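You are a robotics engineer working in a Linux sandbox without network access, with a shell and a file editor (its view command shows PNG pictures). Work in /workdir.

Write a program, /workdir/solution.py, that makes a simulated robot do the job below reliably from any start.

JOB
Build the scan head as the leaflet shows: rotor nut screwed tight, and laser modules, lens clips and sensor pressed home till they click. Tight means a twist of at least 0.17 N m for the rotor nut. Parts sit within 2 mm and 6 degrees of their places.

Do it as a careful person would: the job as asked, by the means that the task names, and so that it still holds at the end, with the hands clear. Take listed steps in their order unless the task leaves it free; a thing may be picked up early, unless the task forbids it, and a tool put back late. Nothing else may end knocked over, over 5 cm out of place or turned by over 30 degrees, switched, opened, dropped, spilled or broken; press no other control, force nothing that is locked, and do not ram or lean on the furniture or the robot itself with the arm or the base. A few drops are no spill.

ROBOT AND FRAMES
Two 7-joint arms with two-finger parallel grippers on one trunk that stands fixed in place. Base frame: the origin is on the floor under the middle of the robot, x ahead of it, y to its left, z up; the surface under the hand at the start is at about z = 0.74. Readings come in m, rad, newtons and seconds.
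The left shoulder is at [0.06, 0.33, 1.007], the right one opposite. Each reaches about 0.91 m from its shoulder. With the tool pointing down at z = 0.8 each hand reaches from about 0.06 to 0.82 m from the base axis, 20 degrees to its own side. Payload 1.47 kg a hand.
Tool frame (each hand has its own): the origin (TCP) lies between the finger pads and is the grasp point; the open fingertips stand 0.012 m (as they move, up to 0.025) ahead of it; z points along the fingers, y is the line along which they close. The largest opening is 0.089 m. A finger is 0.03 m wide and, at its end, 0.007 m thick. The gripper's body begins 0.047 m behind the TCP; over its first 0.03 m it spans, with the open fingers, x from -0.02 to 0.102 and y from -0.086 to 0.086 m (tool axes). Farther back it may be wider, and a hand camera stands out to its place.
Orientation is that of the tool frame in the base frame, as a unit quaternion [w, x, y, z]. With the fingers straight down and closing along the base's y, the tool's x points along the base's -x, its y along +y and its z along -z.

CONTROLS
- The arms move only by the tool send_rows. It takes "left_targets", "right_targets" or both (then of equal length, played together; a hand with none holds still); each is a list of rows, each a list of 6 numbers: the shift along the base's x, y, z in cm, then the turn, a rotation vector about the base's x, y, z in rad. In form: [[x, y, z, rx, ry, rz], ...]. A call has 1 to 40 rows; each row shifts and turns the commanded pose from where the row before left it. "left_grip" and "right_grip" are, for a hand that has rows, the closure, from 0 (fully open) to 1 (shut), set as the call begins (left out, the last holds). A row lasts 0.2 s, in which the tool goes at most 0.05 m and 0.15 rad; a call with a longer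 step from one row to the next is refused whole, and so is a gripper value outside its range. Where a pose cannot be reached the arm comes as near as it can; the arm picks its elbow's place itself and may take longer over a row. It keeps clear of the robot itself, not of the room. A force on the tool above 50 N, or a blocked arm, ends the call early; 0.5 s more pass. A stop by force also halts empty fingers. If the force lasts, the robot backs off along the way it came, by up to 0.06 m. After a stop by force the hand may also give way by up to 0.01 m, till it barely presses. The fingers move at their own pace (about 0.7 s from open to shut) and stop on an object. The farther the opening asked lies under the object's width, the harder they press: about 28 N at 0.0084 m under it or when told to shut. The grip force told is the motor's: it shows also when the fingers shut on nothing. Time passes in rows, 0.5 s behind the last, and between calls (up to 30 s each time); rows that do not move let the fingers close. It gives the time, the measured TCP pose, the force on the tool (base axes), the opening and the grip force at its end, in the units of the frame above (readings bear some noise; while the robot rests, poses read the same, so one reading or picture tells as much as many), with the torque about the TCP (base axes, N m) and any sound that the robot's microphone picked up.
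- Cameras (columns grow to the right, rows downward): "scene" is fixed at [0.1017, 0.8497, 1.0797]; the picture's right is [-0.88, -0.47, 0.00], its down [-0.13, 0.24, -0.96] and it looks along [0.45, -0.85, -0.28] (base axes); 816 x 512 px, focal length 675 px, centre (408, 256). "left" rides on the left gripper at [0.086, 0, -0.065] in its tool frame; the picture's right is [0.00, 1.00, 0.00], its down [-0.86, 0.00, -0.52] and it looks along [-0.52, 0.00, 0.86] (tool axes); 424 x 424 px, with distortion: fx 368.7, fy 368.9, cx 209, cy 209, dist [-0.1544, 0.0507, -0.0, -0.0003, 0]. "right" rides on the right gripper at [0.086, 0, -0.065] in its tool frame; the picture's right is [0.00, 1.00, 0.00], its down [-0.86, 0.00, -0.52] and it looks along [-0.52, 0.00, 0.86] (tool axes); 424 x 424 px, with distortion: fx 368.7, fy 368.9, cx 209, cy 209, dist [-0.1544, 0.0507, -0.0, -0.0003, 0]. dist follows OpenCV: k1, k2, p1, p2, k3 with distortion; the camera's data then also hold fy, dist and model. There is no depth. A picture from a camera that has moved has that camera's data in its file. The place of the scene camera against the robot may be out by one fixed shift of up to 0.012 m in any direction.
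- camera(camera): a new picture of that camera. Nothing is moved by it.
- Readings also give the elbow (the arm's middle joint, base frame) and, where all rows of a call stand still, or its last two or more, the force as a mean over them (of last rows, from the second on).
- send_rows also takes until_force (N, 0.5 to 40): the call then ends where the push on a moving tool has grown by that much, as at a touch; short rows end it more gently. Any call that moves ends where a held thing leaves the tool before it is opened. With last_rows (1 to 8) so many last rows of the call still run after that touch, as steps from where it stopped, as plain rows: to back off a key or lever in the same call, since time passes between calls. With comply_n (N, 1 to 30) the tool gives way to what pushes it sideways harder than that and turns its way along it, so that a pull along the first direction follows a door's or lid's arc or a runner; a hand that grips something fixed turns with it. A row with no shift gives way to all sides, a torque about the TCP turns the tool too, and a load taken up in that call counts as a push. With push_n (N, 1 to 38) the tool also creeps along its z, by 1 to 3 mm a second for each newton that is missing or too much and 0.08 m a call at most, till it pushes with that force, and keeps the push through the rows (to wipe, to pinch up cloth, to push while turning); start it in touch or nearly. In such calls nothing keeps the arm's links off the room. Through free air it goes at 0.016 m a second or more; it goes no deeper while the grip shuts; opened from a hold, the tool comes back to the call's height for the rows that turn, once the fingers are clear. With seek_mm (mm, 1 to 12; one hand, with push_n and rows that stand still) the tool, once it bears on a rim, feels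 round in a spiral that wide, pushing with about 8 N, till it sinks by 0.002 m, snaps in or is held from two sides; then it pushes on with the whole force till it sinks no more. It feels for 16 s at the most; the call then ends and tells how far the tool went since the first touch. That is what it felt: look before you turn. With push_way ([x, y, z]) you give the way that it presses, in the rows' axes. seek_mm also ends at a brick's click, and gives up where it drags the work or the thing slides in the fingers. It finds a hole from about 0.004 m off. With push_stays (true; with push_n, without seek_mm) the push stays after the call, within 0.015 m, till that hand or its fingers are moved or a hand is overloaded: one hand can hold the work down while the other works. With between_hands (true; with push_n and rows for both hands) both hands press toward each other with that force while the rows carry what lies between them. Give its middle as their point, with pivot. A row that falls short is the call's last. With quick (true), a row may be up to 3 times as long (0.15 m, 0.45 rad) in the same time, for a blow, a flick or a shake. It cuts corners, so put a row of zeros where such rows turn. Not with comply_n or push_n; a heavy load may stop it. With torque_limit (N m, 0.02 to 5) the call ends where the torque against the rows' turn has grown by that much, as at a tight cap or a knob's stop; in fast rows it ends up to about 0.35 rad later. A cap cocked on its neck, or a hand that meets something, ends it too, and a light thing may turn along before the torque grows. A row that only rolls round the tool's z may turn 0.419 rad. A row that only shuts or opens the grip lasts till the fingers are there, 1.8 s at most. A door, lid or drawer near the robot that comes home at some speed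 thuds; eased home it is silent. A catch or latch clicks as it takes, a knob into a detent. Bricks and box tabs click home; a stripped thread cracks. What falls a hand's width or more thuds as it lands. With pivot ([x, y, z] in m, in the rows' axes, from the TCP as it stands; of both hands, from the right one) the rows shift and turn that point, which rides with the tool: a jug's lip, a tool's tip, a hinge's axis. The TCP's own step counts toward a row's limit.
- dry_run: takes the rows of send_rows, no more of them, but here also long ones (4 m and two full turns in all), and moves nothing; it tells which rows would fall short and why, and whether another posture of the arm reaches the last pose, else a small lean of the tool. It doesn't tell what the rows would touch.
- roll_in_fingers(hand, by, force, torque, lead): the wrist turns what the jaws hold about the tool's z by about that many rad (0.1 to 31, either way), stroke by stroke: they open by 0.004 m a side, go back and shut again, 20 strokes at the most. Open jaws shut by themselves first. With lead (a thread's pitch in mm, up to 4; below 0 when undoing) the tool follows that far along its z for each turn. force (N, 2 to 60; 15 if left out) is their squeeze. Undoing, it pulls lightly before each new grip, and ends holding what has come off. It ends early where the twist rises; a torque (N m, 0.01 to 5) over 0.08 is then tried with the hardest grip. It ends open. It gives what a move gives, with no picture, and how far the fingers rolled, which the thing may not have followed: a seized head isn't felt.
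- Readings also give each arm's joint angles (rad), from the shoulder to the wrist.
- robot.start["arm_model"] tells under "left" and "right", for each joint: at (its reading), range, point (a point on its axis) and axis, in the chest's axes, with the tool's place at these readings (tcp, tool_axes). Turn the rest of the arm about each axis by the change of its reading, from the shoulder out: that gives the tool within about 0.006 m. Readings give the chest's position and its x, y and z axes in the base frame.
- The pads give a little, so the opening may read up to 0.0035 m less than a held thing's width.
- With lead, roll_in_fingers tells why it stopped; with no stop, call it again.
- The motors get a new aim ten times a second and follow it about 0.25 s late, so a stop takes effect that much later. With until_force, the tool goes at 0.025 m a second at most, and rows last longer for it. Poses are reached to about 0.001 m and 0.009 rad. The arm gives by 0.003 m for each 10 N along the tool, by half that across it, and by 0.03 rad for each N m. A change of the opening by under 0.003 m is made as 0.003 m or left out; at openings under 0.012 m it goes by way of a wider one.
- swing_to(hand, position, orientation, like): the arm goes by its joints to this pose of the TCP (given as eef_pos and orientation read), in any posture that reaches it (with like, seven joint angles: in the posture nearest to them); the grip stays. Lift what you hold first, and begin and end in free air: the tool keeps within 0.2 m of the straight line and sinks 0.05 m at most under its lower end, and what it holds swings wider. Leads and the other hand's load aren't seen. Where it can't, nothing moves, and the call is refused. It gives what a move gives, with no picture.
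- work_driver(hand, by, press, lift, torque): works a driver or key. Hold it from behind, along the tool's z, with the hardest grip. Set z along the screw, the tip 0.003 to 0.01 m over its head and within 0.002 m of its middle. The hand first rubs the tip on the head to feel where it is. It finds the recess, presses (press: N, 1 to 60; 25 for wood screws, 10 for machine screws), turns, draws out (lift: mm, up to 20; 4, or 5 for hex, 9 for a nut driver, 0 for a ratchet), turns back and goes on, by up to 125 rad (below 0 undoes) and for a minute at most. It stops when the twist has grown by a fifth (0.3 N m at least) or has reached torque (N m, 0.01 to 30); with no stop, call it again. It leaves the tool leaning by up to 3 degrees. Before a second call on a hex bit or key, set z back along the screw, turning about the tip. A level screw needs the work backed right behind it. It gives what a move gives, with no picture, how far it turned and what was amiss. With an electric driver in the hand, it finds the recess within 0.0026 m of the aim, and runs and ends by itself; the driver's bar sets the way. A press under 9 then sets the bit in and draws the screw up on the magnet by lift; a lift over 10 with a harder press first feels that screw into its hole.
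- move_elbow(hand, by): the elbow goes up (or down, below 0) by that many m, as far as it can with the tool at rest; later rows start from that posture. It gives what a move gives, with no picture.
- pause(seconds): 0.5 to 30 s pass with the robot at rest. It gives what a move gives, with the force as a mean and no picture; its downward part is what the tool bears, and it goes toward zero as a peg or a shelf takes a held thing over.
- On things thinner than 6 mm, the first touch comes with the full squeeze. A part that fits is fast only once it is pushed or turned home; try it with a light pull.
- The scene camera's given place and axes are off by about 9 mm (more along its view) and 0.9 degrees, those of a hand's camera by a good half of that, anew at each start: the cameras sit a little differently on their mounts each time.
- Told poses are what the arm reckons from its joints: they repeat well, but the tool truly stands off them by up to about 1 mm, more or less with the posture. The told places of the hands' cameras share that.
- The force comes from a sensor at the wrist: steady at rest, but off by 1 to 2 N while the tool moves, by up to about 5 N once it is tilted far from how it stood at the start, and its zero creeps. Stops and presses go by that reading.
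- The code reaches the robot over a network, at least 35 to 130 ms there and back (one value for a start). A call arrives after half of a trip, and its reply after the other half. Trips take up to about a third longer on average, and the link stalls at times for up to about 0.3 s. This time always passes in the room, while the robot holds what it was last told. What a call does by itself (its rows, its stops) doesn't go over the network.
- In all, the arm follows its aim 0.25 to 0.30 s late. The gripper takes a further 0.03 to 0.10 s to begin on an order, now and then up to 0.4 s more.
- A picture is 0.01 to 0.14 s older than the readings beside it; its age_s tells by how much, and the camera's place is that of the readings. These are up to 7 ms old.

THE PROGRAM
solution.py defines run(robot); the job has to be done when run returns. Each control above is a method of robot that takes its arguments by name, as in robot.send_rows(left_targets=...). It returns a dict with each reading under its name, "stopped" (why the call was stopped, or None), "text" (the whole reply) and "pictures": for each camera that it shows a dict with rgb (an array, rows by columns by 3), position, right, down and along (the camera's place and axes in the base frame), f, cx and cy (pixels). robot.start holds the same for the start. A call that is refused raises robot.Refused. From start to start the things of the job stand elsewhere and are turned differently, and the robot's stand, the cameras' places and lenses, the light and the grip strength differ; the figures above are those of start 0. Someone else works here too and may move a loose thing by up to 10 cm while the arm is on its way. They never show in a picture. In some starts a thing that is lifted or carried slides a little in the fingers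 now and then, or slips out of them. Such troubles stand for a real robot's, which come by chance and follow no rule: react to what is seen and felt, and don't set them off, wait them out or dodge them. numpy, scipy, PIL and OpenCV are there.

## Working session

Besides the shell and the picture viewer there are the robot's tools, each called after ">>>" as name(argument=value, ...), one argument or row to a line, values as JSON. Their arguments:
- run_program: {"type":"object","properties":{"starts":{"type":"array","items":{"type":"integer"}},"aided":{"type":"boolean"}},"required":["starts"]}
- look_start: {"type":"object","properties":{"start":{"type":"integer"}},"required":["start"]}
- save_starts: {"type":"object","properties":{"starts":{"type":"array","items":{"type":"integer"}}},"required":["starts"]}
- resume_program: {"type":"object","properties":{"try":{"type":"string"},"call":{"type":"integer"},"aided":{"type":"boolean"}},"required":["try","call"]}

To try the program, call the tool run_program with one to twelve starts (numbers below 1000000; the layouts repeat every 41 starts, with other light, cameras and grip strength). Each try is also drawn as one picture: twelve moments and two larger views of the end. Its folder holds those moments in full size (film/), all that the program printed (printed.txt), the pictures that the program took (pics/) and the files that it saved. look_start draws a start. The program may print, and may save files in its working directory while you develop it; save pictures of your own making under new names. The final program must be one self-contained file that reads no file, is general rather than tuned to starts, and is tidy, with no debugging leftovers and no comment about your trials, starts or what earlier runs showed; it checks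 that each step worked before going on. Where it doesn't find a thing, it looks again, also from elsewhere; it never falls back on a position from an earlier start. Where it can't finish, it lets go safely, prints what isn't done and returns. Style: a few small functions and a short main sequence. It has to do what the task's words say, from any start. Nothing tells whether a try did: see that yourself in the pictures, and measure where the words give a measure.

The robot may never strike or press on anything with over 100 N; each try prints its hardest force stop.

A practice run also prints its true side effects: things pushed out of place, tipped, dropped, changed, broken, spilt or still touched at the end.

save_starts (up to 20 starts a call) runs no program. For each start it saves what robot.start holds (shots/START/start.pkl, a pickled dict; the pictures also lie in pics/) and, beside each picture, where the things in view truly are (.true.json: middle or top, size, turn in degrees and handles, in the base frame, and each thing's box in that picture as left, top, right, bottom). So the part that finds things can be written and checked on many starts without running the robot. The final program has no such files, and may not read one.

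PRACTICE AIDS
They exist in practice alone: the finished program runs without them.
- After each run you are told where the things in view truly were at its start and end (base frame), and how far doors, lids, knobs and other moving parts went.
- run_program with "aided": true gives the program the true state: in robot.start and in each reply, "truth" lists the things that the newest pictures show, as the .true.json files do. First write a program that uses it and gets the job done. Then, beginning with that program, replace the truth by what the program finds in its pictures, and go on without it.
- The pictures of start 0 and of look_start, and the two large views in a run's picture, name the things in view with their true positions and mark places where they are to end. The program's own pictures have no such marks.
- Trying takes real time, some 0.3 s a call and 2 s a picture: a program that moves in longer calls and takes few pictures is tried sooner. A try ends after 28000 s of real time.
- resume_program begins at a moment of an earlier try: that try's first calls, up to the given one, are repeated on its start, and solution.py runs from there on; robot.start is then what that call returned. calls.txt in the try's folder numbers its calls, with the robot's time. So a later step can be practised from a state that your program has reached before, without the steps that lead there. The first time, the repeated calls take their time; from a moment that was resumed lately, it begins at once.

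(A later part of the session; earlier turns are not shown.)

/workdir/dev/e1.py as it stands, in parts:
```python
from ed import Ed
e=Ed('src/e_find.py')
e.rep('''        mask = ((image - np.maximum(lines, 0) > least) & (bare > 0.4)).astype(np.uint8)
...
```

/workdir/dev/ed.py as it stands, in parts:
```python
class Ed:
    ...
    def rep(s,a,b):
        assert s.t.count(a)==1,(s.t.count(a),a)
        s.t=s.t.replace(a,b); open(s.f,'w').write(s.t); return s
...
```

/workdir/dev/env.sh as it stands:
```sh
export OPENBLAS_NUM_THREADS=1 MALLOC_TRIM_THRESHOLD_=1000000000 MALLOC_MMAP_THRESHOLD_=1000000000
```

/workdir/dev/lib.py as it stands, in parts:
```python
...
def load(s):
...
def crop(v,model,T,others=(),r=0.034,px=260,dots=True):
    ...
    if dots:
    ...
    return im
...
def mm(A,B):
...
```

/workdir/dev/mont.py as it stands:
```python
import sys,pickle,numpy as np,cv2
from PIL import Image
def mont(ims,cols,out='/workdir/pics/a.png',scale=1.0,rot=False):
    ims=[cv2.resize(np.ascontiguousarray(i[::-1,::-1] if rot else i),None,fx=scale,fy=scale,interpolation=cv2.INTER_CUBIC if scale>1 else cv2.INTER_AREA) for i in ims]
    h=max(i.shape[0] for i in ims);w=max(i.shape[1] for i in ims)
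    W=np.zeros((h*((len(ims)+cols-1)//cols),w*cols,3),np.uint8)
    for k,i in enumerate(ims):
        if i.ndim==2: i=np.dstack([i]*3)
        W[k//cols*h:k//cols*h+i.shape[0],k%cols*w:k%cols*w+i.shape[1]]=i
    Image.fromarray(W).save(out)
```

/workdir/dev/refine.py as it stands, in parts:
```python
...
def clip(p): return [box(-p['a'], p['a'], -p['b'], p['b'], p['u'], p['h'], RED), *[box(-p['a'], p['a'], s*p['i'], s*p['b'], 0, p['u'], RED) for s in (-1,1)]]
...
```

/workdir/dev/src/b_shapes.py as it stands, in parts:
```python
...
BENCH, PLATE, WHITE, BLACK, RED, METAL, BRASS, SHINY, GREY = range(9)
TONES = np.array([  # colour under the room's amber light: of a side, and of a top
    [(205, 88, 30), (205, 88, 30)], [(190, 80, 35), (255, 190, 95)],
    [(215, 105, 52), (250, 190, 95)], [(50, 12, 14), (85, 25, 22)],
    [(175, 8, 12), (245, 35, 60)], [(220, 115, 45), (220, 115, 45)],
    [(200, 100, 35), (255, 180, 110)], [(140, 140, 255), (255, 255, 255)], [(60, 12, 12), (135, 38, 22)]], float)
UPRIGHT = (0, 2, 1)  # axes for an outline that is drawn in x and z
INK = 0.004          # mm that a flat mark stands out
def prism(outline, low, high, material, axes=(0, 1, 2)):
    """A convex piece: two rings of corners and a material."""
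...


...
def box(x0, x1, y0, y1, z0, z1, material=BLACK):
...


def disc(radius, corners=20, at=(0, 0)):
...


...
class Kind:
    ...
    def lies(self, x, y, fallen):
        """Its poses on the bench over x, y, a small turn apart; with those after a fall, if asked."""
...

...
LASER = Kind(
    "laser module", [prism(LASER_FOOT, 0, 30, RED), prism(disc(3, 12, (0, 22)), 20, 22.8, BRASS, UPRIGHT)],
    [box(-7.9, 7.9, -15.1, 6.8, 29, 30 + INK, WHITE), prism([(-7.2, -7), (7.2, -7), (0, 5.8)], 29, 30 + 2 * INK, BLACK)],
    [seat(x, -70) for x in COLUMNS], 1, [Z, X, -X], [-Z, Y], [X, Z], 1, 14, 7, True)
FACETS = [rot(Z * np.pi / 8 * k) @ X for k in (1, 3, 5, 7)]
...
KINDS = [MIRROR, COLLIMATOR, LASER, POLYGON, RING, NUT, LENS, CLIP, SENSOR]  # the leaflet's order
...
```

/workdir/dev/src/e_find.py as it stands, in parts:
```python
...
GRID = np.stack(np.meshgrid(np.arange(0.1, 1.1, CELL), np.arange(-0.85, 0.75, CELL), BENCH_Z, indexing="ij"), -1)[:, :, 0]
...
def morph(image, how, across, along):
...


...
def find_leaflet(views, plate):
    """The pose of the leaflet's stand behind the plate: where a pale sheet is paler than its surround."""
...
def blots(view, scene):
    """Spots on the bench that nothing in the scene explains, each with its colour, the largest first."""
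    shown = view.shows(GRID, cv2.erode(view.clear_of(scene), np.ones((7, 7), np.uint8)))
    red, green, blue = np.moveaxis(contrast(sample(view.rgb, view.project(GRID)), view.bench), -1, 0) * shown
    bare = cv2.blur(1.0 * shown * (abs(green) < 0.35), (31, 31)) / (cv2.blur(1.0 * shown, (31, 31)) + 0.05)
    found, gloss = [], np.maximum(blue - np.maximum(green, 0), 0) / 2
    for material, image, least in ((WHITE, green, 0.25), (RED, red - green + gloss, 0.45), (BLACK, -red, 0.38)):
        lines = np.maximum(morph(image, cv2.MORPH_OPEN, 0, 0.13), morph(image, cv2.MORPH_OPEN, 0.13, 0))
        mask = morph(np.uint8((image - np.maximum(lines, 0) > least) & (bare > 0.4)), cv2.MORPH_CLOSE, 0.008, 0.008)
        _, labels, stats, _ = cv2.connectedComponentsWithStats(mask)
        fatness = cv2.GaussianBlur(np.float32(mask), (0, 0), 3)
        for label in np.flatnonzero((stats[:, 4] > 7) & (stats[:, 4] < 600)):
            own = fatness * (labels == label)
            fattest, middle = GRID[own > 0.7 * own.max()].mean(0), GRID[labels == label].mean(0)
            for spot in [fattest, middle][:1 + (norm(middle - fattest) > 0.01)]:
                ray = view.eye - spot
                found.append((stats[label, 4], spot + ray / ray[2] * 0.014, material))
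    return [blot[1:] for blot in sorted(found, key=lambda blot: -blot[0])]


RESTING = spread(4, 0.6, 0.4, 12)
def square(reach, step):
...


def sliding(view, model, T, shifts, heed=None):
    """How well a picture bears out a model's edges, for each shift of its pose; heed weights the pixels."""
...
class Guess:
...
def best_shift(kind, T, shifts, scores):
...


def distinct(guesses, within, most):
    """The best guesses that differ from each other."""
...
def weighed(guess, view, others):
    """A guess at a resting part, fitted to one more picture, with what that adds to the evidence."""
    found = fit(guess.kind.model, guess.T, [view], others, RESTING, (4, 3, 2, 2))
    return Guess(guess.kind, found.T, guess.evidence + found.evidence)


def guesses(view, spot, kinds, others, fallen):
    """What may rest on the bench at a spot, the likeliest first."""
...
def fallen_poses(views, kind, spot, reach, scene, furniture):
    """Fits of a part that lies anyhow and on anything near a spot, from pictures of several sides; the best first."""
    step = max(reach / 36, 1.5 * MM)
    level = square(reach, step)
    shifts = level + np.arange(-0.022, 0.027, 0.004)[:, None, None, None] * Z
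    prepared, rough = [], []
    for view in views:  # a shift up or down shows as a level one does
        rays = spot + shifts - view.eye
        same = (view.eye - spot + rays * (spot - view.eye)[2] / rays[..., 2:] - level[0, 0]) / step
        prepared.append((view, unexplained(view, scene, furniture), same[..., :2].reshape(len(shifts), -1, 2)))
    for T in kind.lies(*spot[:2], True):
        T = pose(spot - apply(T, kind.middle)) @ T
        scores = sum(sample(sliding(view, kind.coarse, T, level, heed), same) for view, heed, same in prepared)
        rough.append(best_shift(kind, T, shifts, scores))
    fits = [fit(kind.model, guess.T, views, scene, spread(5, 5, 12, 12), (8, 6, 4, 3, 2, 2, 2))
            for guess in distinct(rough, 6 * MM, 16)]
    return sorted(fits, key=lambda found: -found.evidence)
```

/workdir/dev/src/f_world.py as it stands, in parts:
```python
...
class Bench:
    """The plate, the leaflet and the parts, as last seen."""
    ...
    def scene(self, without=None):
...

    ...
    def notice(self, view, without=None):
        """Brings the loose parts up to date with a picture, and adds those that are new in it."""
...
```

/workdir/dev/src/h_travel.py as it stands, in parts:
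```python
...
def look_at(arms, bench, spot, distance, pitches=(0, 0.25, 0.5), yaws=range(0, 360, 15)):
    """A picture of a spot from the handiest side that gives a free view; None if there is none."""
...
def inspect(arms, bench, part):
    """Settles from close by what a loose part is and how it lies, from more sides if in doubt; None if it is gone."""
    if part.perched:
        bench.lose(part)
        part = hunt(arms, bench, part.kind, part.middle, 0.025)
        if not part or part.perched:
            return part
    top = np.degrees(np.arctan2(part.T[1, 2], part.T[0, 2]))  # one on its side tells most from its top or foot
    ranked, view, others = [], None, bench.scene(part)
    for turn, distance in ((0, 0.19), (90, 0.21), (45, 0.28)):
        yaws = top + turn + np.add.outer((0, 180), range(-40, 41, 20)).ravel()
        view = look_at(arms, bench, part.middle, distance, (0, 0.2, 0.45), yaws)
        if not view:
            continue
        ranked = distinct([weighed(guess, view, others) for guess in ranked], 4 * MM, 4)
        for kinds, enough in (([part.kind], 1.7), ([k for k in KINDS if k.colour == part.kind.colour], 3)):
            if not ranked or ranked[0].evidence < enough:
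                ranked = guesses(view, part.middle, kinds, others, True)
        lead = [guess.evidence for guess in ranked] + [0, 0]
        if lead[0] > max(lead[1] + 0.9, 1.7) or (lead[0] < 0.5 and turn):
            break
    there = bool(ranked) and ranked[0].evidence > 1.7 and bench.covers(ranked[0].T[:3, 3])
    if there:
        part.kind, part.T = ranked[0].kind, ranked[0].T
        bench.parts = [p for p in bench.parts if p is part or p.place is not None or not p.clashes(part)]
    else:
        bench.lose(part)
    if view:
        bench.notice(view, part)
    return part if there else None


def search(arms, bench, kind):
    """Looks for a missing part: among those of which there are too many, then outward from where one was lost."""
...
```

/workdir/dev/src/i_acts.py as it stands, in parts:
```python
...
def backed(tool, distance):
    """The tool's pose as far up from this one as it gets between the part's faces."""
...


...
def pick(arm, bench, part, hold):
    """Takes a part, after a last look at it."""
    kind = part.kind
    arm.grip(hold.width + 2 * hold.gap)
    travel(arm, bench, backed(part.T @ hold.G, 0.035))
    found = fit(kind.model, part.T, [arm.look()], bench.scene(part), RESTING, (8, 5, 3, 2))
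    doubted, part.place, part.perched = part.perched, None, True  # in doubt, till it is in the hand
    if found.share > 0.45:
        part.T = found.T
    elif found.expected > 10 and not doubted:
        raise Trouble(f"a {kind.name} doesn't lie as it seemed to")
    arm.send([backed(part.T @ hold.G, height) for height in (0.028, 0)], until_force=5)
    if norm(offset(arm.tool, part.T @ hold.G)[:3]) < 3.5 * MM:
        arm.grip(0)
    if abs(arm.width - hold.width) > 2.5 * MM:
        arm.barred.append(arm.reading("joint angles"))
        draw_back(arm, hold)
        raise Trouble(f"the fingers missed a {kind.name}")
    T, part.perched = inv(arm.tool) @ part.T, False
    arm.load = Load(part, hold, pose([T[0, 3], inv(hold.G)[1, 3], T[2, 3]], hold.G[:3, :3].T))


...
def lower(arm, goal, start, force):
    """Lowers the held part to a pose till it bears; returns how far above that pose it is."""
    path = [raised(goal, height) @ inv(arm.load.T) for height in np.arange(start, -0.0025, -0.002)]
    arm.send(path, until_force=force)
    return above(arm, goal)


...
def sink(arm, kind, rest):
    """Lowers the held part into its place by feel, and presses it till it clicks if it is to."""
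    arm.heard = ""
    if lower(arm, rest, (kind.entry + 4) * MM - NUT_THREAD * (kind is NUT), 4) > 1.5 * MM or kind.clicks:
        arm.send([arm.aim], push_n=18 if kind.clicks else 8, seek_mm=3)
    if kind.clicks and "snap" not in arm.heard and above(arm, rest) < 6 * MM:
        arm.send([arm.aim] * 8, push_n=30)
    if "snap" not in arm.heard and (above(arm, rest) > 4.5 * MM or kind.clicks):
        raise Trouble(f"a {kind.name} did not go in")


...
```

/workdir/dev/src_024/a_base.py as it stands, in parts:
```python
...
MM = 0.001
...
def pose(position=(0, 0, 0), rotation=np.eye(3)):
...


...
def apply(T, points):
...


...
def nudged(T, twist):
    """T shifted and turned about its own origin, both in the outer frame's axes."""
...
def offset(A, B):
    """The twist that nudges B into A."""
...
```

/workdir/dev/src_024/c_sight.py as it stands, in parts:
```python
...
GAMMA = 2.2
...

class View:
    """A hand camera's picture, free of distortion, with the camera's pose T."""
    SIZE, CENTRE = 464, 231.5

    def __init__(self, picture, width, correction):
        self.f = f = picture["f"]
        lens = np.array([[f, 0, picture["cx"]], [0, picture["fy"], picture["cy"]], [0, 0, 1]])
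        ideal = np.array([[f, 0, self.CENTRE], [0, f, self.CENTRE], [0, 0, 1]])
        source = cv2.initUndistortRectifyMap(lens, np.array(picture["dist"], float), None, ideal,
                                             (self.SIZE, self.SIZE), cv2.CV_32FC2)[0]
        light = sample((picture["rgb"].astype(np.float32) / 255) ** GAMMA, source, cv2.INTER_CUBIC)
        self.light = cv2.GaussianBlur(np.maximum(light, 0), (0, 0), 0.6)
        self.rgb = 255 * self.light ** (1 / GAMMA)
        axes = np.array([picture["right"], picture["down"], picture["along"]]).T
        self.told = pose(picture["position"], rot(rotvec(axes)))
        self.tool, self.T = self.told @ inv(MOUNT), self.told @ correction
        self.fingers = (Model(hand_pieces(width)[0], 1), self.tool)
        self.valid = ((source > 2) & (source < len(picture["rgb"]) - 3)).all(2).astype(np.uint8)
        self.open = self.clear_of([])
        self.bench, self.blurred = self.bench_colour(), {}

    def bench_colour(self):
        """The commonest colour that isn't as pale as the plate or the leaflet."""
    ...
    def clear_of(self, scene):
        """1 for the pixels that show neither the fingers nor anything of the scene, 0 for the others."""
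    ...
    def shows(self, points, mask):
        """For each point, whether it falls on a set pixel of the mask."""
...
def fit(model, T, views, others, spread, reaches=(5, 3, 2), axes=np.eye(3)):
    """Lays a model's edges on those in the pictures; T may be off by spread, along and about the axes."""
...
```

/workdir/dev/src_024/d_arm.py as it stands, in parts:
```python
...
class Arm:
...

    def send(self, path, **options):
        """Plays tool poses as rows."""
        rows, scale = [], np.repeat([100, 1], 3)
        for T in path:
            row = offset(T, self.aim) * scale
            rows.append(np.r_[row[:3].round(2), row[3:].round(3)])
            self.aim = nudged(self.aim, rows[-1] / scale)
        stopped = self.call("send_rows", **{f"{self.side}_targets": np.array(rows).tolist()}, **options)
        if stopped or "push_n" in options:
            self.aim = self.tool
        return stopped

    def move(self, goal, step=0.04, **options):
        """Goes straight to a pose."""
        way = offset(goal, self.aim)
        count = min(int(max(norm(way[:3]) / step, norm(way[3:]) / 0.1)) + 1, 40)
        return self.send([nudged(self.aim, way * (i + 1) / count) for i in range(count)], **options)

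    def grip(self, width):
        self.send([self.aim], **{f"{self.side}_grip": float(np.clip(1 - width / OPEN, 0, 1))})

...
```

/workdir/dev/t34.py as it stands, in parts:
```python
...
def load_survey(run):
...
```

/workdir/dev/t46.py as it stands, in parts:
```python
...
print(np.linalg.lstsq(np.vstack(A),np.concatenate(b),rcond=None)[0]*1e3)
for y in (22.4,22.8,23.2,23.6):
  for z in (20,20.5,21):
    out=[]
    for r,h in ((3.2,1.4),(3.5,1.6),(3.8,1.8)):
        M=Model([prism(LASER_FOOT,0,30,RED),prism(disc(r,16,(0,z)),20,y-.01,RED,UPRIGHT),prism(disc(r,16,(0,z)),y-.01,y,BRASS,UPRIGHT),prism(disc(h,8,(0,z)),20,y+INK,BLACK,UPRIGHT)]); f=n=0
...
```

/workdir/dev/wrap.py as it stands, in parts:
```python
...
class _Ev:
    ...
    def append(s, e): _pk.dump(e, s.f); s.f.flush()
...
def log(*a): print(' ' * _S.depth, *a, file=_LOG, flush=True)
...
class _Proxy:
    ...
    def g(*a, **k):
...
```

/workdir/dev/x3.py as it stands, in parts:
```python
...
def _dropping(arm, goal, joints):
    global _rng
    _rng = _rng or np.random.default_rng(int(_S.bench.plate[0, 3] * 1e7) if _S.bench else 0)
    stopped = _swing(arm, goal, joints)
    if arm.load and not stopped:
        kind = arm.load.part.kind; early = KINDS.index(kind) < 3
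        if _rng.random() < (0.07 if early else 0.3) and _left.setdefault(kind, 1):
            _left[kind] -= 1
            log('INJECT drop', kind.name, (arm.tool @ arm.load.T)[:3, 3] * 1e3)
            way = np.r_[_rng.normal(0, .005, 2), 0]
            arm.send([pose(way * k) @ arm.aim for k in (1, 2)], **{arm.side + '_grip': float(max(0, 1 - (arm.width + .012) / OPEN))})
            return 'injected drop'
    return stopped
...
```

```bash
cd /workdir/dev; . ./env.sh; sed -i 's/for y in (22.4,22.8,23.2,23.6):/for y in (22.8,):/; s/for z in (20,20.5,21):/for z in (19.7,20,20.3):/; s/((3.2,1.4),(3.5,1.6),(3.8,1.8))/((3.8,1.6),(4,1.6),(4,1.8),(4,2),(4.2,1.8))/' t46.py; python t46.py
cat > /tmp/e.py <<'EOF'
from ed import Ed
e=Ed('src/b_shapes.py')
e.rep('''prism(disc(3, 12, (0, 22)), 20, 22.8, BRASS, UPRIGHT)],
    [box(-7.9, 7.9, -15.1, 6.8, 29, 30 + INK, WHITE), prism([(-7.2, -7), (7.2, -7), (0, 5.8)], 29, 30 + 2 * INK, BLACK)],
''','''prism(disc(4, 16, (0, 20)), 20, 22.8, RED, UPRIGHT)],
    [box(-7.9, 7.9, -15.1, 6.8, 29, 30 + INK, WHITE), prism([(-7.2, -7), (7.2, -7), (0, 5.8)], 29, 30 + 2 * INK, BLACK),
     prism(disc(4, 16, (0, 20)), 22.8, 22.8 + INK, BRASS, UPRIGHT), prism(disc(1.8, 8, (0, 20)), 22, 22.8 + 2 * INK, BLACK, UPRIGHT)],
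''')
e.rep("[(175, 8, 12), (245, 35, 60)]","[(200, 8, 12), (255, 35, 60)]")
EOF
PYTHONPATH=. python /tmp/e.py
cat > variants.py <<'EOF'
V=dict(
 gain=[("self.bench, self.blurred = self.bench_colour(), {}","gain = np.float32((215, 95, 27) / self.bench_colour()).clip(0.8, 1.5); self.rgb *= gain; self.light *= gain ** GAMMA; self.bench, self.blurred = self.bench_colour(), {}")],
 red2=[("[(200, 8, 12), (255, 35, 60)]","[(220, 8, 12), (275, 35, 55)]")],
 eps=[("+ 0.01)\n        rise","+ 0.003)\n        rise")],
)
EOF
(python t44.py laser,clip > o0.txt 2>&1 &); python t44.py laser,clip gain > o1.txt 2>&1; sleep 5; cat o0.txt o1.txt
```

```text
[-0.13 22.49 19.78]
22.8 19.7 [(3.8, 0.69), (4, 0.69), (4, 0.73), (4, 0.75), (4.2, 0.67)]
22.8 20 [(3.8, 0.75), (4, 0.78), (4, 0.81), (4, 0.84), (4.2, 0.72)]
22.8 20.3 [(3.8, 0.72), (4, 0.75), (4, 0.79), (4, 0.8), (4.2, 0.73)]
('laser module', 0) 25 share [0.61, 0.65, 0.71] ev [5.18, 5.51, 5.97] lead [2.3, 2.62, 3.85] err 0.65 bad 0 []
('laser module', 1) 33 share [0.58, 0.61, 0.68] ev [1.12, 2.45, 4.7] lead [-1.75, 1.12, 2.31] err 0.71 bad 2 [('25', 312), ('32', 263)]
('laser module', 2) 6 share [0.62, 0.64, 0.7] ev [3.59, 3.92, 4.3] lead [-1.07, 0.41, 2.44] err 0.58 bad 1 [('26', 208)]
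('laser module', 3) 4 share [0.45, 0.46, 0.5] ev [2.42, 2.75, 3.63] lead [1.72, 2.22, 3.46] err 0.7 bad 0 []
('laser module', 4) 32 share [0.55, 0.69, 0.79] ev [-1.0, 3.51, 4.85] lead [-3.37, 2.28, 3.55] err 0.68 bad 1 [('31', 494)]
('lens clip', 0) 9 share [0.68, 0.69, 0.72] ev [1.84, 1.86, 2.72] lead [1.84, 1.86, 2.63] err 0.69 bad 0 []
('lens clip', 1) 14 share [0.76, 0.78, 0.9] ev [4.48, 4.53, 5.03] lead [4.48, 4.53, 5.03] err 0.6 bad 0 []
('lens clip', 2) 2 share [0.87, 0.87, 0.88] ev [4.11, 4.16, 4.35] lead [4.11, 4.14, 4.26] err 1.35 bad 0 []
('lens clip', 3) 2 share [0.83, 0.85, 0.91] ev [3.76, 3.9, 4.48] lead [2.13, 2.43, 3.66] err 2.23 bad 0 []
[[(2.0, 4, 54), (0.2, 4, 41)], [(2.2, 4, 61)], [(5.6, 4, 51), (2.0, 4, 139)], [(2.7, 4, 57), (0.7, 4, 43)], [(2.0, 4, 50)], [(5.7, 4, 52), (2.1, 4, 140)]]
233 s
('laser module', 0) 25 share [0.7, 0.73, 0.75] ev [5.24, 5.78, 6.48] lead [2.08, 2.38, 3.49] err 0.65 bad 0 []
('laser module', 1) 33 share [0.58, 0.66, 0.72] ev [1.36, 3.11, 4.87] lead [0.55, 1.17, 2.11] err 0.69 bad 1 [('32', 263)]
('laser module', 2) 6 share [0.67, 0.68, 0.72] ev [-1.0, 1.33, 4.36] lead [-1.49, -1.35, 2.11] err 0.56 bad 2 [('26', 208), ('26', 479)]
('laser module', 3) 4 share [0.59, 0.59, 0.6] ev [3.45, 3.62, 4.04] lead [2.47, 2.5, 3.31] err 0.75 bad 0 []
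('laser module', 4) 32 share [0.66, 0.76, 0.83] ev [3.77, 4.01, 5.01] lead [1.54, 2.88, 3.71] err 0.67 bad 0 []
('lens clip', 0) 9 share [0.71, 0.71, 0.75] ev [1.87, 1.92, 3.1] lead [1.87, 1.92, 2.98] err 0.72 bad 0 []
('lens clip', 1) 14 share [0.8, 0.83, 0.93] ev [4.94, 5.0, 5.08] lead [4.94, 5.0, 5.08] err 0.6 bad 0 []
('lens clip', 2) 2 share [0.88, 0.89, 0.92] ev [4.44, 4.46, 4.52] lead [4.28, 4.3, 4.36] err 1.37 bad 0 []
('lens clip', 3) 2 share [0.85, 0.86, 0.92] ev [4.7, 4.71, 4.77] lead [2.27, 2.53, 3.56] err 2.25 bad 0 []
[[(3.6, 4, 57), (0.8, 4, 7)], [(3.3, 4, 60), (1.0, 4, 31)], [(5.6, 4, 52), (2.0, 4, 139)], [(3.9, 4, 56), (0.6, 4, 6)], [(3.1, 4, 59)], [(5.7, 4, 52), (2.0, 4, 140)]]
241 s
```

```bash
cd /workdir/dev; . ./env.sh; cat > /tmp/e.py <<'EOF'
from ed import Ed
e=Ed('src/c_sight.py')
e.rep('''        self.light = cv2.GaussianBlur(np.maximum(light, 0), (0, 0), 0.6)
        self.rgb = 255 * self.light ** (1 / GAMMA)
''','')
e.rep('''        self.bench, self.blurred = self.bench_colour(), {}

    def bench_colour(self):
        """The commonest colour that isn't as pale as the plate or the leaflet."""
        rgb = self.rgb[::4, ::4][self.open[::4, ::4] > 0]
        greens = np.linspace(45, 125, 41)
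        votes = np.exp(-np.square((rgb[:, 1, None] - greens) / 8)).sum(0)
        return np.median(rgb[abs(rgb[:, 1] - greens[votes.argmax()]) < 15], axis=0)
''','''        rgb = 255 * cv2.GaussianBlur(np.maximum(light, 0), (0, 0), 0.6) ** (1 / GAMMA)
        bench = bench_colour(rgb[self.open > 0][::13])
        gain = np.float32(TONES[BENCH, 0] / bench).clip(0.85, 1.5)  # evens out the light and the colour cast
        self.rgb, self.bench, self.blurred = rgb * gain, bench * gain, {}
        self.light = (self.rgb / 255) ** GAMMA
''')
e.rep('''class View:''','''def bench_colour(rgb):
    """The commonest of these colours that isn't as pale as the plate or the leaflet."""
    greens = np.linspace(45, 125, 41)
    votes = np.exp(-np.square((rgb[:, 1, None] - greens) / 8)).sum(0)
    return np.median(rgb[abs(rgb[:, 1] - greens[votes.argmax()]) < 15], axis=0)


class View:''')
e.rep("np.float32(TONES[BENCH, 0] / bench)","np.float32((215, 95, 27) / bench)")
e=Ed('src/b_shapes.py'); e.rep("prism(disc(1.8, 8, (0, 20))","prism(disc(2, 8, (0, 20))")
EOF
PYTHONPATH=. python /tmp/e.py
cat > t47.py <<'EOF'
from lib import *
mk=lambda e: View(e['pic'],e['arm'][0]['width'],e['arm'][0]['correction'])
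ims=[]
for run,n in (('025_start32',263),('024_start26',208),('024_start26',479),('024_start25',312)):
    c=next(c for c in pickle.load(open(f'cache/picks_{run}.pkl','rb'))[0] if c['looks'] and c['looks'][0]['n']==n)
    v=mk(c['looks'][0]); T=c['fit']['T']; g=fit(LASER.model,T,[v],[],RESTING,(4,3,2,2)); G=guesses(v,apply(T,LASER.middle)+(.003,-.002,0),[LASER],[],True)
    print(round(g.evidence,1),[(round(float(x.evidence),1),x.T[2,:3].round().tolist()) for x in G])
    ims+=[crop(v,LASER.model,g.T,px=230,dots=False),crop(v,LASER.model,g.T,px=230),crop(v,LASER.model,G[0].T,px=230)]
mont(ims,6)
EOF
python t47.py
```

```text
1.4 [(1.4, [1.0, -0.0, -0.0]), (0.6, [-1.0, -0.0, -0.0]), (-1.0, [0.0, 0.0, -1.0])]
4.9 [(6.1, [1.0, 0.0, 0.0]), (4.7, [-1.0, -0.0, -0.0]), (0.7, [1.0, -0.0, -0.0]), (-1.2, [-1.0, -0.0, 0.0])]
5.1 [(0.2, [1.0, -0.0, 0.0]), (0.2, [-1.0, -0.0, -0.0]), (-0.3, [-1.0, 0.0, 0.0]), (-0.6, [1.0, 0.0, -0.0])]
3.6 [(3.6, [1.0, 0.0, 0.0]), (2.9, [-1.0, -0.0, -0.0]), (2.8, [1.0, -0.0, -0.0]), (1.1, [-1.0, 0.0, 0.0])]
```

View /workdir/pics/a.png

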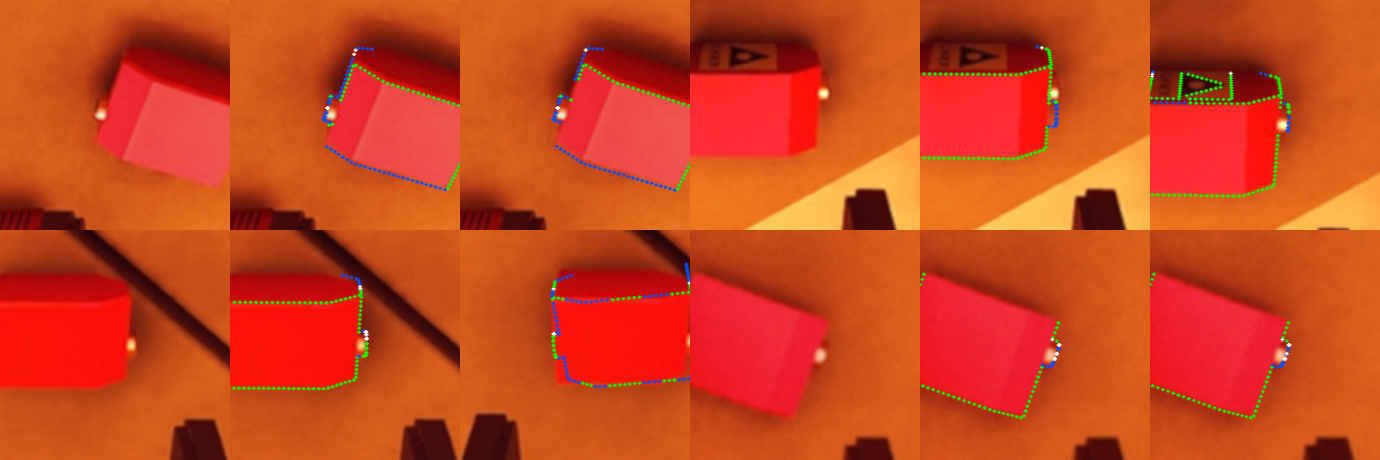

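```bash
cd /workdir/dev; . ./env.sh; cat > t48.py <<'EOF'
from lib import *
mk=lambda e: View(e['pic'],e['arm'][0]['width'],e['arm'][0]['correction'])
for run,n in (('024_start26',479),):
    c=next(c for c in pickle.load(open(f'cache/picks_{run}.pkl','rb'))[0] if c['looks'] and c['looks'][0]['n']==n)
    v=mk(c['looks'][0]); T=c['fit']['T']; kind=LASER; spot=apply(T,LASER.middle)+(.003,-.002,0)
    shifts=square(0.016,1.8*MM)
    rough=[best_shift(kind,P,shifts,sliding(v,kind.coarse,P,shifts)) for P in kind.lies(*spot[:2],True)]
    rough.sort(key=lambda g:-g.evidence)
    print('true',sliding(v,kind.coarse,T,shifts).max(),T[2,:3])
    for g in rough[:8]: w=weighed(Guess(kind,g.T,0),v,[]); print(round(g.evidence,1),g.T[2,:3].round(),mm(g.T,T).round(1),'->',round(w.evidence,1),mm(w.T,T).round(1))
EOF
python t48.py
```

```text
true 22.39077 [-1. -0.  0.]
25.9 [1. 0. 0.] [  -1.7    0.5    0.8 -127.   127.5   -0.2] -> 0.2 [  -0.6    0.     0.8 -127.2  127.3   -0.2]
21.8 [-1.  0.  0.] [ 0.8 -0.7  0.8  0.1  0.  -7.5] -> 0.2 [ 0.4  0.6  0.6  0.1  0.1 -8.8]
20.3 [-1.  0.  0.] [-0.9 -0.5  0.8  0.1  0.1  1.7] -> 5.1 [-0.3  0.5  0.8 -0.1 -0.1 -0. ]
20.3 [1. 0. 0.] [   0.2    2.     0.8 -116.4  137.3   -0.2] -> 1.3 [  -0.8    0.2    1.  -119.2  134.8   -0.4]
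17.1 [1. 0. 0.] [  -1.3  -13.6    0.8 -178.1   25.8   -0.1] -> -1.3 [  -1.   -14.2    0.8 -179.    18.4   -0.1]
16.6 [-1.  0.  0.] [ 24.2   2.2   0.8   0.1  -0.  -99.6] -> -1.8 [ 23.7   3.4   0.9   0.1  -0.2 -95. ]
16.2 [1. 0. 0.] [  -0.   -15.7    0.8 -179.5   11.4   -0.1] -> -0.0 [ -0.5 -15.2   1.1 179.6 -10.4   0.6]
16.1 [-1.  0.  0.] [ 22.6   4.    0.8   0.1  -0.  -90.4] -> -0.0 [ 21.8   4.8   1.1   0.1  -0.3 -89.5]
```

```bash
cd /workdir/dev; . ./env.sh; cat > /tmp/e.py <<'EOF'
from ed import Ed
e=Ed('src/e_find.py')
e.rep('''    shown = view.shows(GRID, cv2.erode(view.clear_of(scene), np.ones((7, 7), np.uint8)))
''','''    shown, inside = (view.shows(GRID, cv2.erode(mask, np.ones((7, 7), np.uint8))) for mask in (view.clear_of(scene), view.open))
''')
e.rep('''        lines = np.maximum(morph(image, cv2.MORPH_OPEN, 0, 0.13), morph(image, cv2.MORPH_OPEN, 0.13, 0))
        mask = morph(np.uint8((image - np.maximum(lines, 0) > least) & (bare > 0.4)), cv2.MORPH_CLOSE, 0.008, 0.008)
''','''        lines = [morph(np.where(inside, image, 9), cv2.MORPH_OPEN, *size) for size in ((0, 0.13), (0.13, 0))]  # tape, seams
        mask = morph(np.uint8((image - np.max(lines, 0).clip(0) > least) & (bare > 0.4)), cv2.MORPH_CLOSE, 0.008, 0.008)
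''')
e.rep('''    found = fit(guess.kind.model, guess.T, [view], others, RESTING, (4, 3, 2, 2))
''','''    reach = round(3.6 * MM * view.f / norm(view.eye - guess.T[:3, 3]))
    found = fit(guess.kind.model, guess.T, [view], others, RESTING, (reach, reach / 2 + 1, 2, 2))
''')
e=Ed('src/h_travel.py')
e.rep('''    top = np.degrees(np.arctan2(part.T[1, 2], part.T[0, 2]))  # one on its side tells most from its top or foot
    ranked, view, others = [], None, bench.scene(part)
    for turn, distance in ((0, 0.19), (90, 0.21), (45, 0.28)):
        yaws = top + turn + np.add.outer((0, 180), range(-40, 41, 20)).ravel()
        view = look_at(arms, bench, part.middle, distance, (0, 0.2, 0.45), yaws)
        if not view:
            continue
        ranked = distinct([weighed(guess, view, others) for guess in ranked], 4 * MM, 4)
        for kinds, enough in (([part.kind], 1.7), ([k for k in KINDS if k.colour == part.kind.colour], 3)):
            if not ranked or ranked[0].evidence < enough:
                ranked = guesses(view, part.middle, kinds, others, True)
        lead = [guess.evidence for guess in ranked] + [0, 0]
        if lead[0] > max(lead[1] + 0.9, 1.7) or (lead[0] < 0.5 and turn):
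            break
''','''    top = np.degrees(np.arctan2(part.T[1, 2], part.T[0, 2]))  # one that lies tells most from the side of its top
    ranked, views, others = [], [], bench.scene(part)
    for turns, distance in (([180], 0.19), ([0], 0.19), ([90, 270], 0.21), ([45, 135, 225, 315], 0.28)):
        view = look_at(arms, bench, part.middle, distance, (0, 0.2, 0.45), top + np.add.outer(turns, range(-40, 41, 20)).ravel())
        if not view:
            continue
        views.append(view)
        ranked = distinct([weighed(guess, view, others) for guess in ranked], 4 * MM, 4)
        for kinds, enough in (([part.kind], 1.7), ([k for k in KINDS if k.colour == part.kind.colour], 3)):
            if not ranked or ranked[0].evidence < enough:
                noted = weighed(Guess(part.kind, part.T, 0), view, others)
                ranked = distinct([noted, *guesses(view, part.middle, kinds, others, True)], 4 * MM, 4)
        lead = [guess.evidence for guess in ranked] + [0]
        if lead[0] > max(lead[1] + 0.9, 1.7) or (lead[0] < 0.5 and len(views) > 1):
            break
''')
e.rep('''    if view:
        bench.notice(view, part)
    return part if there''','''    for view in views[-1:]:
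        bench.notice(view, part)
    return part if there''')
e=Ed('src/e_find.py')
e.rep("np.arange(-0.022, 0.027, 0.004)","np.arange(-0.022, 0.039, 0.004)")
e=Ed('src/d_arm.py')
e.rep('''    def send(self, path, **options):
        """Plays tool poses as rows."""
        rows, scale = [], np.repeat([100, 1], 3)
        for T in path:
            row = offset(T, self.aim) * scale
            rows.append(np.r_[row[:3].round(2), row[3:].round(3)])
            self.aim = nudged(self.aim, rows[-1] / scale)
        stopped''','''    def move(self, *path, **options):
        """Goes straight from pose to pose."""
        rows, scale = [], np.repeat([100, 1], 3)
        for T in path:
            way = offset(T, self.aim)
            for left in range(int(max(norm(way[:3]) / 0.04, norm(way[3:]) / 0.1)) + 1, 0, -1):
                row = offset(T, self.aim) * scale / left
                rows.append(np.r_[row[:3].round(2), row[3:].round(3)])
                self.aim = nudged(self.aim, rows[-1] / scale)
        stopped''')
e.rep('''    def move(self, goal, step=0.04, **options):
        """Goes straight to a pose."""
        way = offset(goal, self.aim)
        count = min(int(max(norm(way[:3]) / step, norm(way[3:]) / 0.1)) + 1, 40)
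        return self.send([nudged(self.aim, way * (i + 1) / count) for i in range(count)], **options)

''','')
e.rep("self.send([self.aim], **","self.move(self.aim, **")
e=Ed('src/i_acts.py')
e.rep("arm.send([backed(part.T @ hold.G, height) for height in (0.028, 0)], until_force=5)","arm.move(backed(part.T @ hold.G, 0.028), part.T @ hold.G, until_force=5)")
e.rep("arm.send(path, until_force=force)","arm.move(*path, until_force=force)")
e.rep("arm.send([arm.aim], push_n","arm.move(arm.aim, push_n")
e.rep("arm.send([arm.aim] * 8, push_n","arm.move(*[arm.aim] * 8, push_n")
e=Ed('x3.py'); e.rep("arm.send([pose(way * k) @ arm.aim for k in (1, 2)]","arm.move(*[pose(way * k) @ arm.aim for k in (1, 2)]")
EOF
PYTHONPATH=. python /tmp/e.py; grep -n "\.send(" src/*.py; (python t44.py all > o0.txt 2>&1 &); python t7.py 0 1 2 3 4 5 6 7 8 9 10 11;  python t34.py 0; cat o0.txt
```

```text
0 [4, 4, 3, 1, 1, 1, 1, 3, 1] miss [('laser module', [-0.28, -0.14])] minev 0 29
1 [4, 4, 4, 1, 1, 1, 1, 2, 1] miss [] minev 0 27
2 [4, 4, 4, 1, 1, 1, 1, 2, 1] miss [] minev 0 26
3 [4, 4, 4, 1, 1, 1, 1, 2, 1] miss [] minev 0 24
4 [4, 3, 4, 1, 1, 1, 0, 2, 2] miss [('collimator lens', [-0.3, -0.14]), ('long scan lens', [0.31, 0.11])] minev 0 23
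5 [4, 4, 4, 1, 1, 1, 1, 2, 1] miss [] minev 0 14
6 [4, 4, 4, 1, 1, 1, 1, 2, 1] miss [] minev 0 13
7 [4, 4, 4, 1, 1, 1, 1, 2, 1] miss [] minev 0 15
8 [4, 4, 4, 1, 1, 1, 1, 2, 1] miss [] minev 0 14
9 [4, 4, 4, 1, 1, 1, 1, 2, 1] miss [] minev 0 15
10 [4, 4, 4, 1, 1, 1, 1, 2, 1] miss [] minev 0 17
11 [4, 4, 4, 1, 1, 1, 1, 2, 1] miss [] minev 0 12
021_start3 8 [] [] 15
021_start5 8 [] [] 14
021_start7 8 [] [] 12
022_start10 8 [] [] 15
022_start12 8 [] [] 12
022_start14 8 [] [] 12
023_start15 8 [('collimator lens', 1), ('long scan lens', -1), ('sensor', 1)] [('sensor', [222.0, -116.0]), ('sensor', [262.0, -72.0]), ('collimator lens', [243.0, -17.0])] 14
023_start17 8 [] [] 13
023_start19 8 [] [] 13
024_start21 8 [] [] 13
024_start23 8 [] [] 14
024_start25 8 [] [] 21
025_start27 8 [] [] 28
025_start29 8 [('collimator lens', -1)] [] 23
025_start31 8 [] [] 22
('beam mirror', 0) 41 share [0.71, 0.87, 0.97] ev [-1.0, -1.0, 4.95] lead [-3.61, -1.16, 3.93] err 0.8 bad 6 [('19', 579), ('19', 617), ('19', 686)]
('beam mirror', 3) 1 share [0.91, 0.91, 0.91] ev [7.34, 7.34, 7.34] lead [7.11, 7.11, 7.11] err 0.44 bad 0 []
('clamp ring', 0) 6 share [0.61, 0.63, 0.65] ev [2.41, 2.56, 2.9] lead [2.41, 2.56, 2.9] err 0.65 bad 0 []
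('collimator lens', 0) 30 share [0.93, 0.94, 0.99] ev [4.31, 5.01, 5.67] lead [1.05, 1.77, 3.11] err 0.97 bad 0 []
('collimator lens', 3) 1 share [0.74, 0.74, 0.74] ev [2.83, 2.83, 2.83] lead [0.82, 0.82, 0.82] err 1.8 bad 0 []
('laser module', 0) 25 share [0.7, 0.73, 0.77] ev [5.25, 5.75, 6.52] lead [2.16, 2.43, 3.52] err 0.65 bad 0 []
('laser module', 1) 33 share [0.61, 0.67, 0.73] ev [1.39, 3.21, 4.88] lead [0.55, 1.28, 2.03] err 0.68 bad 1 [('32', 263)]
('laser module', 2) 6 share [0.68, 0.69, 0.74] ev [3.71, 3.95, 4.63] lead [-1.42, 0.14, 2.42] err 0.55 bad 1 [('26', 208)]
('laser module', 3) 4 share [0.58, 0.59, 0.61] ev [3.45, 3.62, 4.04] lead [2.48, 2.71, 3.66] err 0.75 bad 0 []
('laser module', 4) 32 share [0.69, 0.78, 0.84] ev [3.79, 4.02, 5.23] lead [1.72, 2.77, 3.67] err 0.67 bad 0 []
('lens clip', 0) 9 share [0.7, 0.7, 0.75] ev [1.93, 2.02, 3.0] lead [1.93, 2.02, 2.88] err 0.71 bad 0 []
('lens clip', 1) 14 share [0.8, 0.83, 0.94] ev [4.87, 5.0, 5.09] lead [4.87, 5.0, 5.09] err 0.6 bad 0 []
('lens clip', 2) 2 share [0.88, 0.89, 0.92] ev [4.5, 4.51, 4.55] lead [4.5, 4.51, 4.55] err 1.37 bad 0 []
('lens clip', 3) 2 share [0.85, 0.86, 0.92] ev [4.69, 4.71, 4.79] lead [2.27, 2.53, 3.57] err 2.25 bad 0 []
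('long scan lens', 0) 7 share [0.93, 0.94, 0.99] ev [6.71, 6.8, 6.92] lead [6.71, 6.8, 6.92] err 0.79 bad 0 []
('long scan lens', 1) 1 share [0.78, 0.78, 0.78] ev [5.74, 5.74, 5.74] lead [5.74, 5.74, 5.74] err 1.62 bad 0 []
('long scan lens', 2) 1 share [0.0, 0.0, 0.0] ev [2.38, 2.38, 2.38] lead [2.38, 2.38, 2.38] err 0.87 bad 0 []
('polygon mirror', 0) 5 share [0.79, 0.81, 0.82] ev [5.96, 6.25, 6.93] lead [5.96, 6.25, 6.93] err 0.55 bad 0 []
('rotor nut', 0) 5 share [0.88, 0.93, 1.0] ev [4.8, 4.8, 4.8] lead [4.8, 4.8, 4.8] err 0.95 bad 0 []
('sensor', 0) 4 share [0.79, 0.81, 0.88] ev [4.59, 4.67, 5.3] lead [2.1, 2.58, 4.17] err [] bad 0 []
('sensor', 1) 8 share [0.65, 0.73, 0.94] ev [3.76, 4.29, 4.88] lead [0.47, 0.52, 0.77] err 0.45 bad 0 []
('sensor', 2) 2 share [0.74, 0.76, 0.84] ev [4.63, 4.68, 4.9] lead [0.42, 0.45, 0.58] err [] bad 0 []
313 s
```

```bash
cd /workdir/dev; . ./env.sh; cat > t49.py <<'EOF'
from lib import *
from t34 import load_survey
cal=pickle.load(open('cal.pkl','rb'))
def sets():
    for s in (0,4):
        _,S=load(s); V=[View(p,p['width'],cal[s,p['hand']][0]) for p in S if p['tag']=='survey']; B=Bench(cal[s,'left'][1])
        B.leaflets=[find_leaflet([V[i] for i in (1,2,5,6)],B.plate)]; yield V,B,{0:(-.28,-.14),4:(.31,.11)}[s]
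    cams,st,tr=load_survey('023_start15'); b=Bench(st['plate']); b.leaflets=st['leaflets']
    yield [View(e['pic'],e['arm'][0]['width'],e['arm'][0]['correction']) for e in cams],b,(.24,-.08)
ims=[]
for V,B,at in sets():
    spot=apply(B.plate,np.array([*at,0]))
    for i,v in enumerate(V):
        before=set(B.parts); B.notice(v)
        for p in set(B.parts)-before:
            if norm(p.middle-spot)<.07:
                f=fit(p.kind.model,p.T,[v],[],RESTING,(2,2)); print(i,p.kind.name,round(f.evidence,1)); ims.append(crop(v,p.kind.model,p.T,r=.07,px=230))
mont(ims,6)
EOF
python t49.py; python brief.py 023_start19 0 600 | tail -3
```

```text
0 lens clip 3.3
4 sensor 2.0
4 clamp ring 4.4
4 sensor 4.4
4 sensor 2.1
7 collimator lens 1.9
7 rotor nut 4.8
beam  l0/0 w12 @383,317,757 up0.0,0.0,1.0>P2 | INJECT drop beam mirror [497 189 832] | put_in injected drop | LOSE beam mirror [478 198 849] | HUNT beam mirror 0.09 [494, 190, 756], [-0.01, 0. , 1. ], False [ 1.57, -1.05, -0.64], 0 | beam  l0/0 w12 @492,193,757 up-0.0,0.0,1.0>P2 | pick the fingers missed a beam mirror | beam  l25/65 w28 @448,192,746 up0.0,-1.0,0.0>487,-225,740 | beam  r0/0 w12 @493,192,757 up0.0,0.0,1.0>P2 | pick the fingers missed a beam mirror | beam  r0/0 w12 @492,193,757 up-0.0,0.0,1.0>P2 | pick the fingers missed a beam mirror | beam  r0/0 w12 @488,-227,757 up0.0,0.0,1.0>
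beam  l0/0 w12 @492,193,757 up-0.0,0.0,1.0>P2 | pick the fingers missed a beam mirror | beam  r0/0 w12 @493,192,757 up0.0,0.0,1.0>P2 | pick the fingers missed a beam mirror | beam  r0/0 w12 @492,193,757 up0.0,0.0,1.0>P2 | =280
laser l25/65 w30 @699,157,750 up1.0,0.0,0.0>481,-247,760 | pick a laser module doesn't lie as it seemed to | LOSE laser module [698 157 750] | > search ['laser module'] n=376  | LOSE collimator lens [289 263 755] | HUNT laser module 0.1 [747, 218, 750], [1. , 0. , 0.03], False [ 2.59, -1.89, 0.05], 90 | laser l25/65 w30 @320,194,750 up1.0,0.0,0.0>559,316,760 | #405 send l 1 {'until_force': 8} t=963 p=[534 306 821] F=[ 0 | set_down stopped in row 1 left hand: the held thing left the | LOSE laser module [546 324 811] | HUNT laser module 0.09 [584, 353, 753], [-0.08, -0.01, -1. ], False [ 0.78, 0
```

View /workdir/pics/a.png

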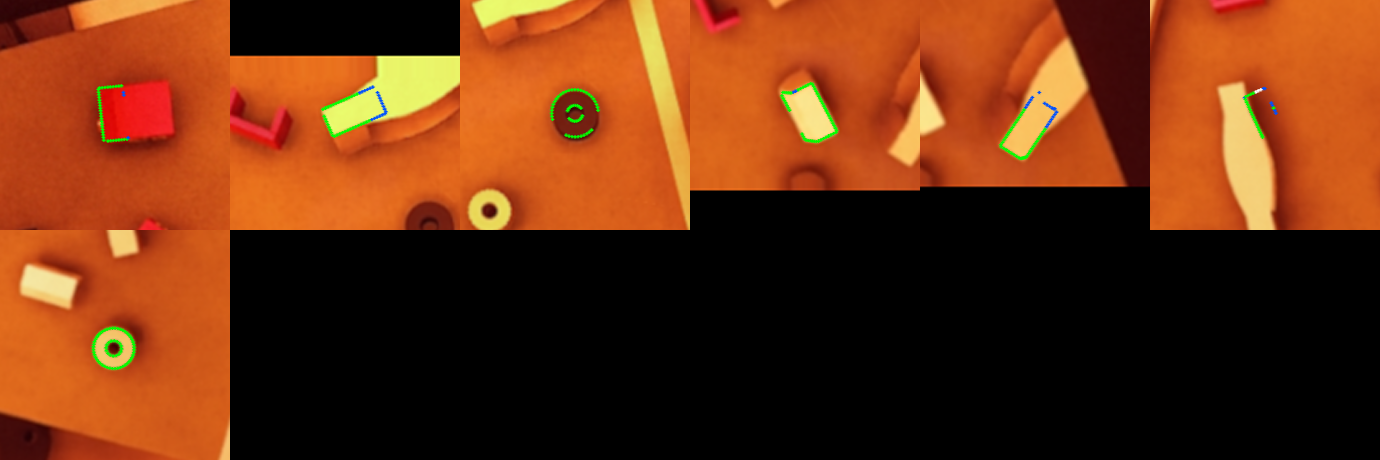

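```bash
cd /workdir/dev; . ./env.sh; cat > /tmp/e.py <<'EOF'
from ed import Ed
e=Ed('src/e_find.py')
e.rep('''    shown, inside = (view.shows(GRID, cv2.erode(mask, np.ones((7, 7), np.uint8))) for mask in (view.clear_of(scene), view.open))
''','''    shown, inside = (view.shows(GRID, cv2.erode(mask, np.ones((size, size), np.uint8)))
                     for mask, size in ((view.clear_of(scene), 7), (view.open, 13)))
''')
e.rep('''        lines = [morph(np.where(inside, image, 9), cv2.MORPH_OPEN, *size) for size in ((0, 0.13), (0.13, 0))]  # tape, seams
        mask = morph(np.uint8((image - np.max(lines, 0).clip(0) > least) & (bare > 0.4)), cv2.MORPH_CLOSE, 0.008, 0.008)
''','''        lines = np.maximum(morph(image, cv2.MORPH_OPEN, 0, 0.13), morph(image, cv2.MORPH_OPEN, 0.13, 0))  # tape, seams
        mask = morph(np.uint8((image - lines.clip(0) > least) & (bare > 0.4)), cv2.MORPH_CLOSE, 0.008, 0.008)
''')
e.rep('''        for label in np.flatnonzero((stats[:, 4] > 7) & (stats[:, 4] < 600)):
''','''        for label in set(np.flatnonzero((stats[:, 4] > 7) & (stats[:, 4] < 600))) - set(labels[~inside]):
''')
e.rep('"""Spots on the bench that nothing in the scene explains, each','"""Spots on the bench that show whole and that nothing in the scene explains, each')
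EOF
PYTHONPATH=. python /tmp/e.py; (python t34.py 1 > o0.txt 2>&1 &); python t7.py 0 1 2 3 4 5 6 7 8 9 10 11 | grep -v "miss \[\]";  python t34.py 0 | grep -v "\[\] \[\]"; grep -v "\[\] \[\]" o0.txt
```

```text
0 [4, 4, 3, 1, 1, 1, 1, 3, 1] miss [('laser module', [-0.28, -0.14])] minev 0 15
3 [4, 4, 4, 1, 1, 1, 1, 1, 1] miss [('lens clip', [0.17, -0.16])] minev 0 29
4 [4, 3, 4, 1, 1, 1, 1, 2, 1] miss [('collimator lens', [-0.3, -0.14])] minev 0 26
Still running in the background as job /tmp/bash_jobs.1000/5962ea37b9c6 (pid 7961).
```

```bash
cd /workdir/dev; tail -n +4 /tmp/bash_jobs.1000/5962ea37b9c6/stdout; sleep 20; echo; grep -v "\[\] \[\]" o0.txt; wc -l o0.txt
```

```text
025_start29 8 [('collimator lens', -1)] [] 20
021_start4 8 [('collimator lens', 1)] [('collimator lens', [329.0, 135.0])] 15
021_start6 8 [('collimator lens', -1)] [] 20
022_start9 8 [('collimator lens', 1)] [('collimator lens', [248.0, 90.0])] 21
023_start18 8 [('rotor nut', -1)] [] 11
023_start20 8 [('collimator lens', 1)] [('collimator lens', [-105.0, 104.0])] 13
024_start26 8 [('beam mirror', -1)] [] 14

021_start4 8 [('collimator lens', 1)] [('collimator lens', [329.0, 135.0])] 15
021_start6 8 [('collimator lens', -1)] [] 20
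022_start9 8 [('collimator lens', 1)] [('collimator lens', [248.0, 90.0])] 21
023_start18 8 [('rotor nut', -1)] [] 11
023_start20 8 [('collimator lens', 1)] [('collimator lens', [-105.0, 104.0])] 13
024_start26 8 [('beam mirror', -1)] [] 14
15 o0.txt
```

```bash
cd /workdir/dev; . ./env.sh; cat > t50.py <<'EOF'
import re,glob,numpy as np
out=[]
for d in sorted(glob.glob('/workdir/runs/02[2-9]_start*')):
    try: L=open(d+'/log.txt').read().split('\n')
    except: continue
    g=lambda l,k:np.array(re.search(k+r'=\[(.*?)\]',l)[1].split(),float)
    for i,l in enumerate(L):
        if "10 {'until_force': 3}" in l and "{'until_force': 8}" in L[i-1]:
            out.append((round(30-(g(L[i-1],'p')[2]-g(l,'p')[2]),1),round(g(l,'F')[2]-g(L[i-1],'F')[2],1),'STOP' in l,d[-11:],i))
h=np.array([o[0] for o in out]); print(len(h),np.histogram(h,[-5,-1.5,-.5,.5,1.5,2.5,4,6,8,11,20]))
print([(float(o[0]),float(o[1])) for o in sorted(out) if o[0]>2.5]); print('dF at contact',np.percentile([o[1] for o in out if abs(o[0])<1.5 and o[2]],[0,5,25,50,95]))
EOF
python t50.py
```

```text
357 (array([ 10,  64, 158,  87,  11,   9,   7,   2,   5,   4]), array([-5. , -1.5, -0.5,  0.5,  1.5,  2.5,  4. ,  6. ,  8. , 11. , 20. ]))
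[(2.6, 0.3), (2.7, 0.8), (2.8, 4.2), (3.0, 1.1), (3.1, 0.4), (3.1, 1.8), (3.5, 0.7), (3.6, 0.8), (3.7, 0.5), (4.1, 1.6), (4.3, 0.6), (4.4, 0.3), (4.5, 1.0), (4.7, 1.4), (5.1, 0.9), (5.6, 1.8), (7.7, 0.7), (7.8, 0.8), (8.1, 0.6), (8.5, 0.4), (8.8, 0.3), (10.0, -0.2), (10.3, 2.7), (11.0, 2.9), (11.5, 0.0), (11.7, -0.3), (13.3, -0.1)]
dF at contact [-0.1  0.2  0.5  0.7  1.3]
```

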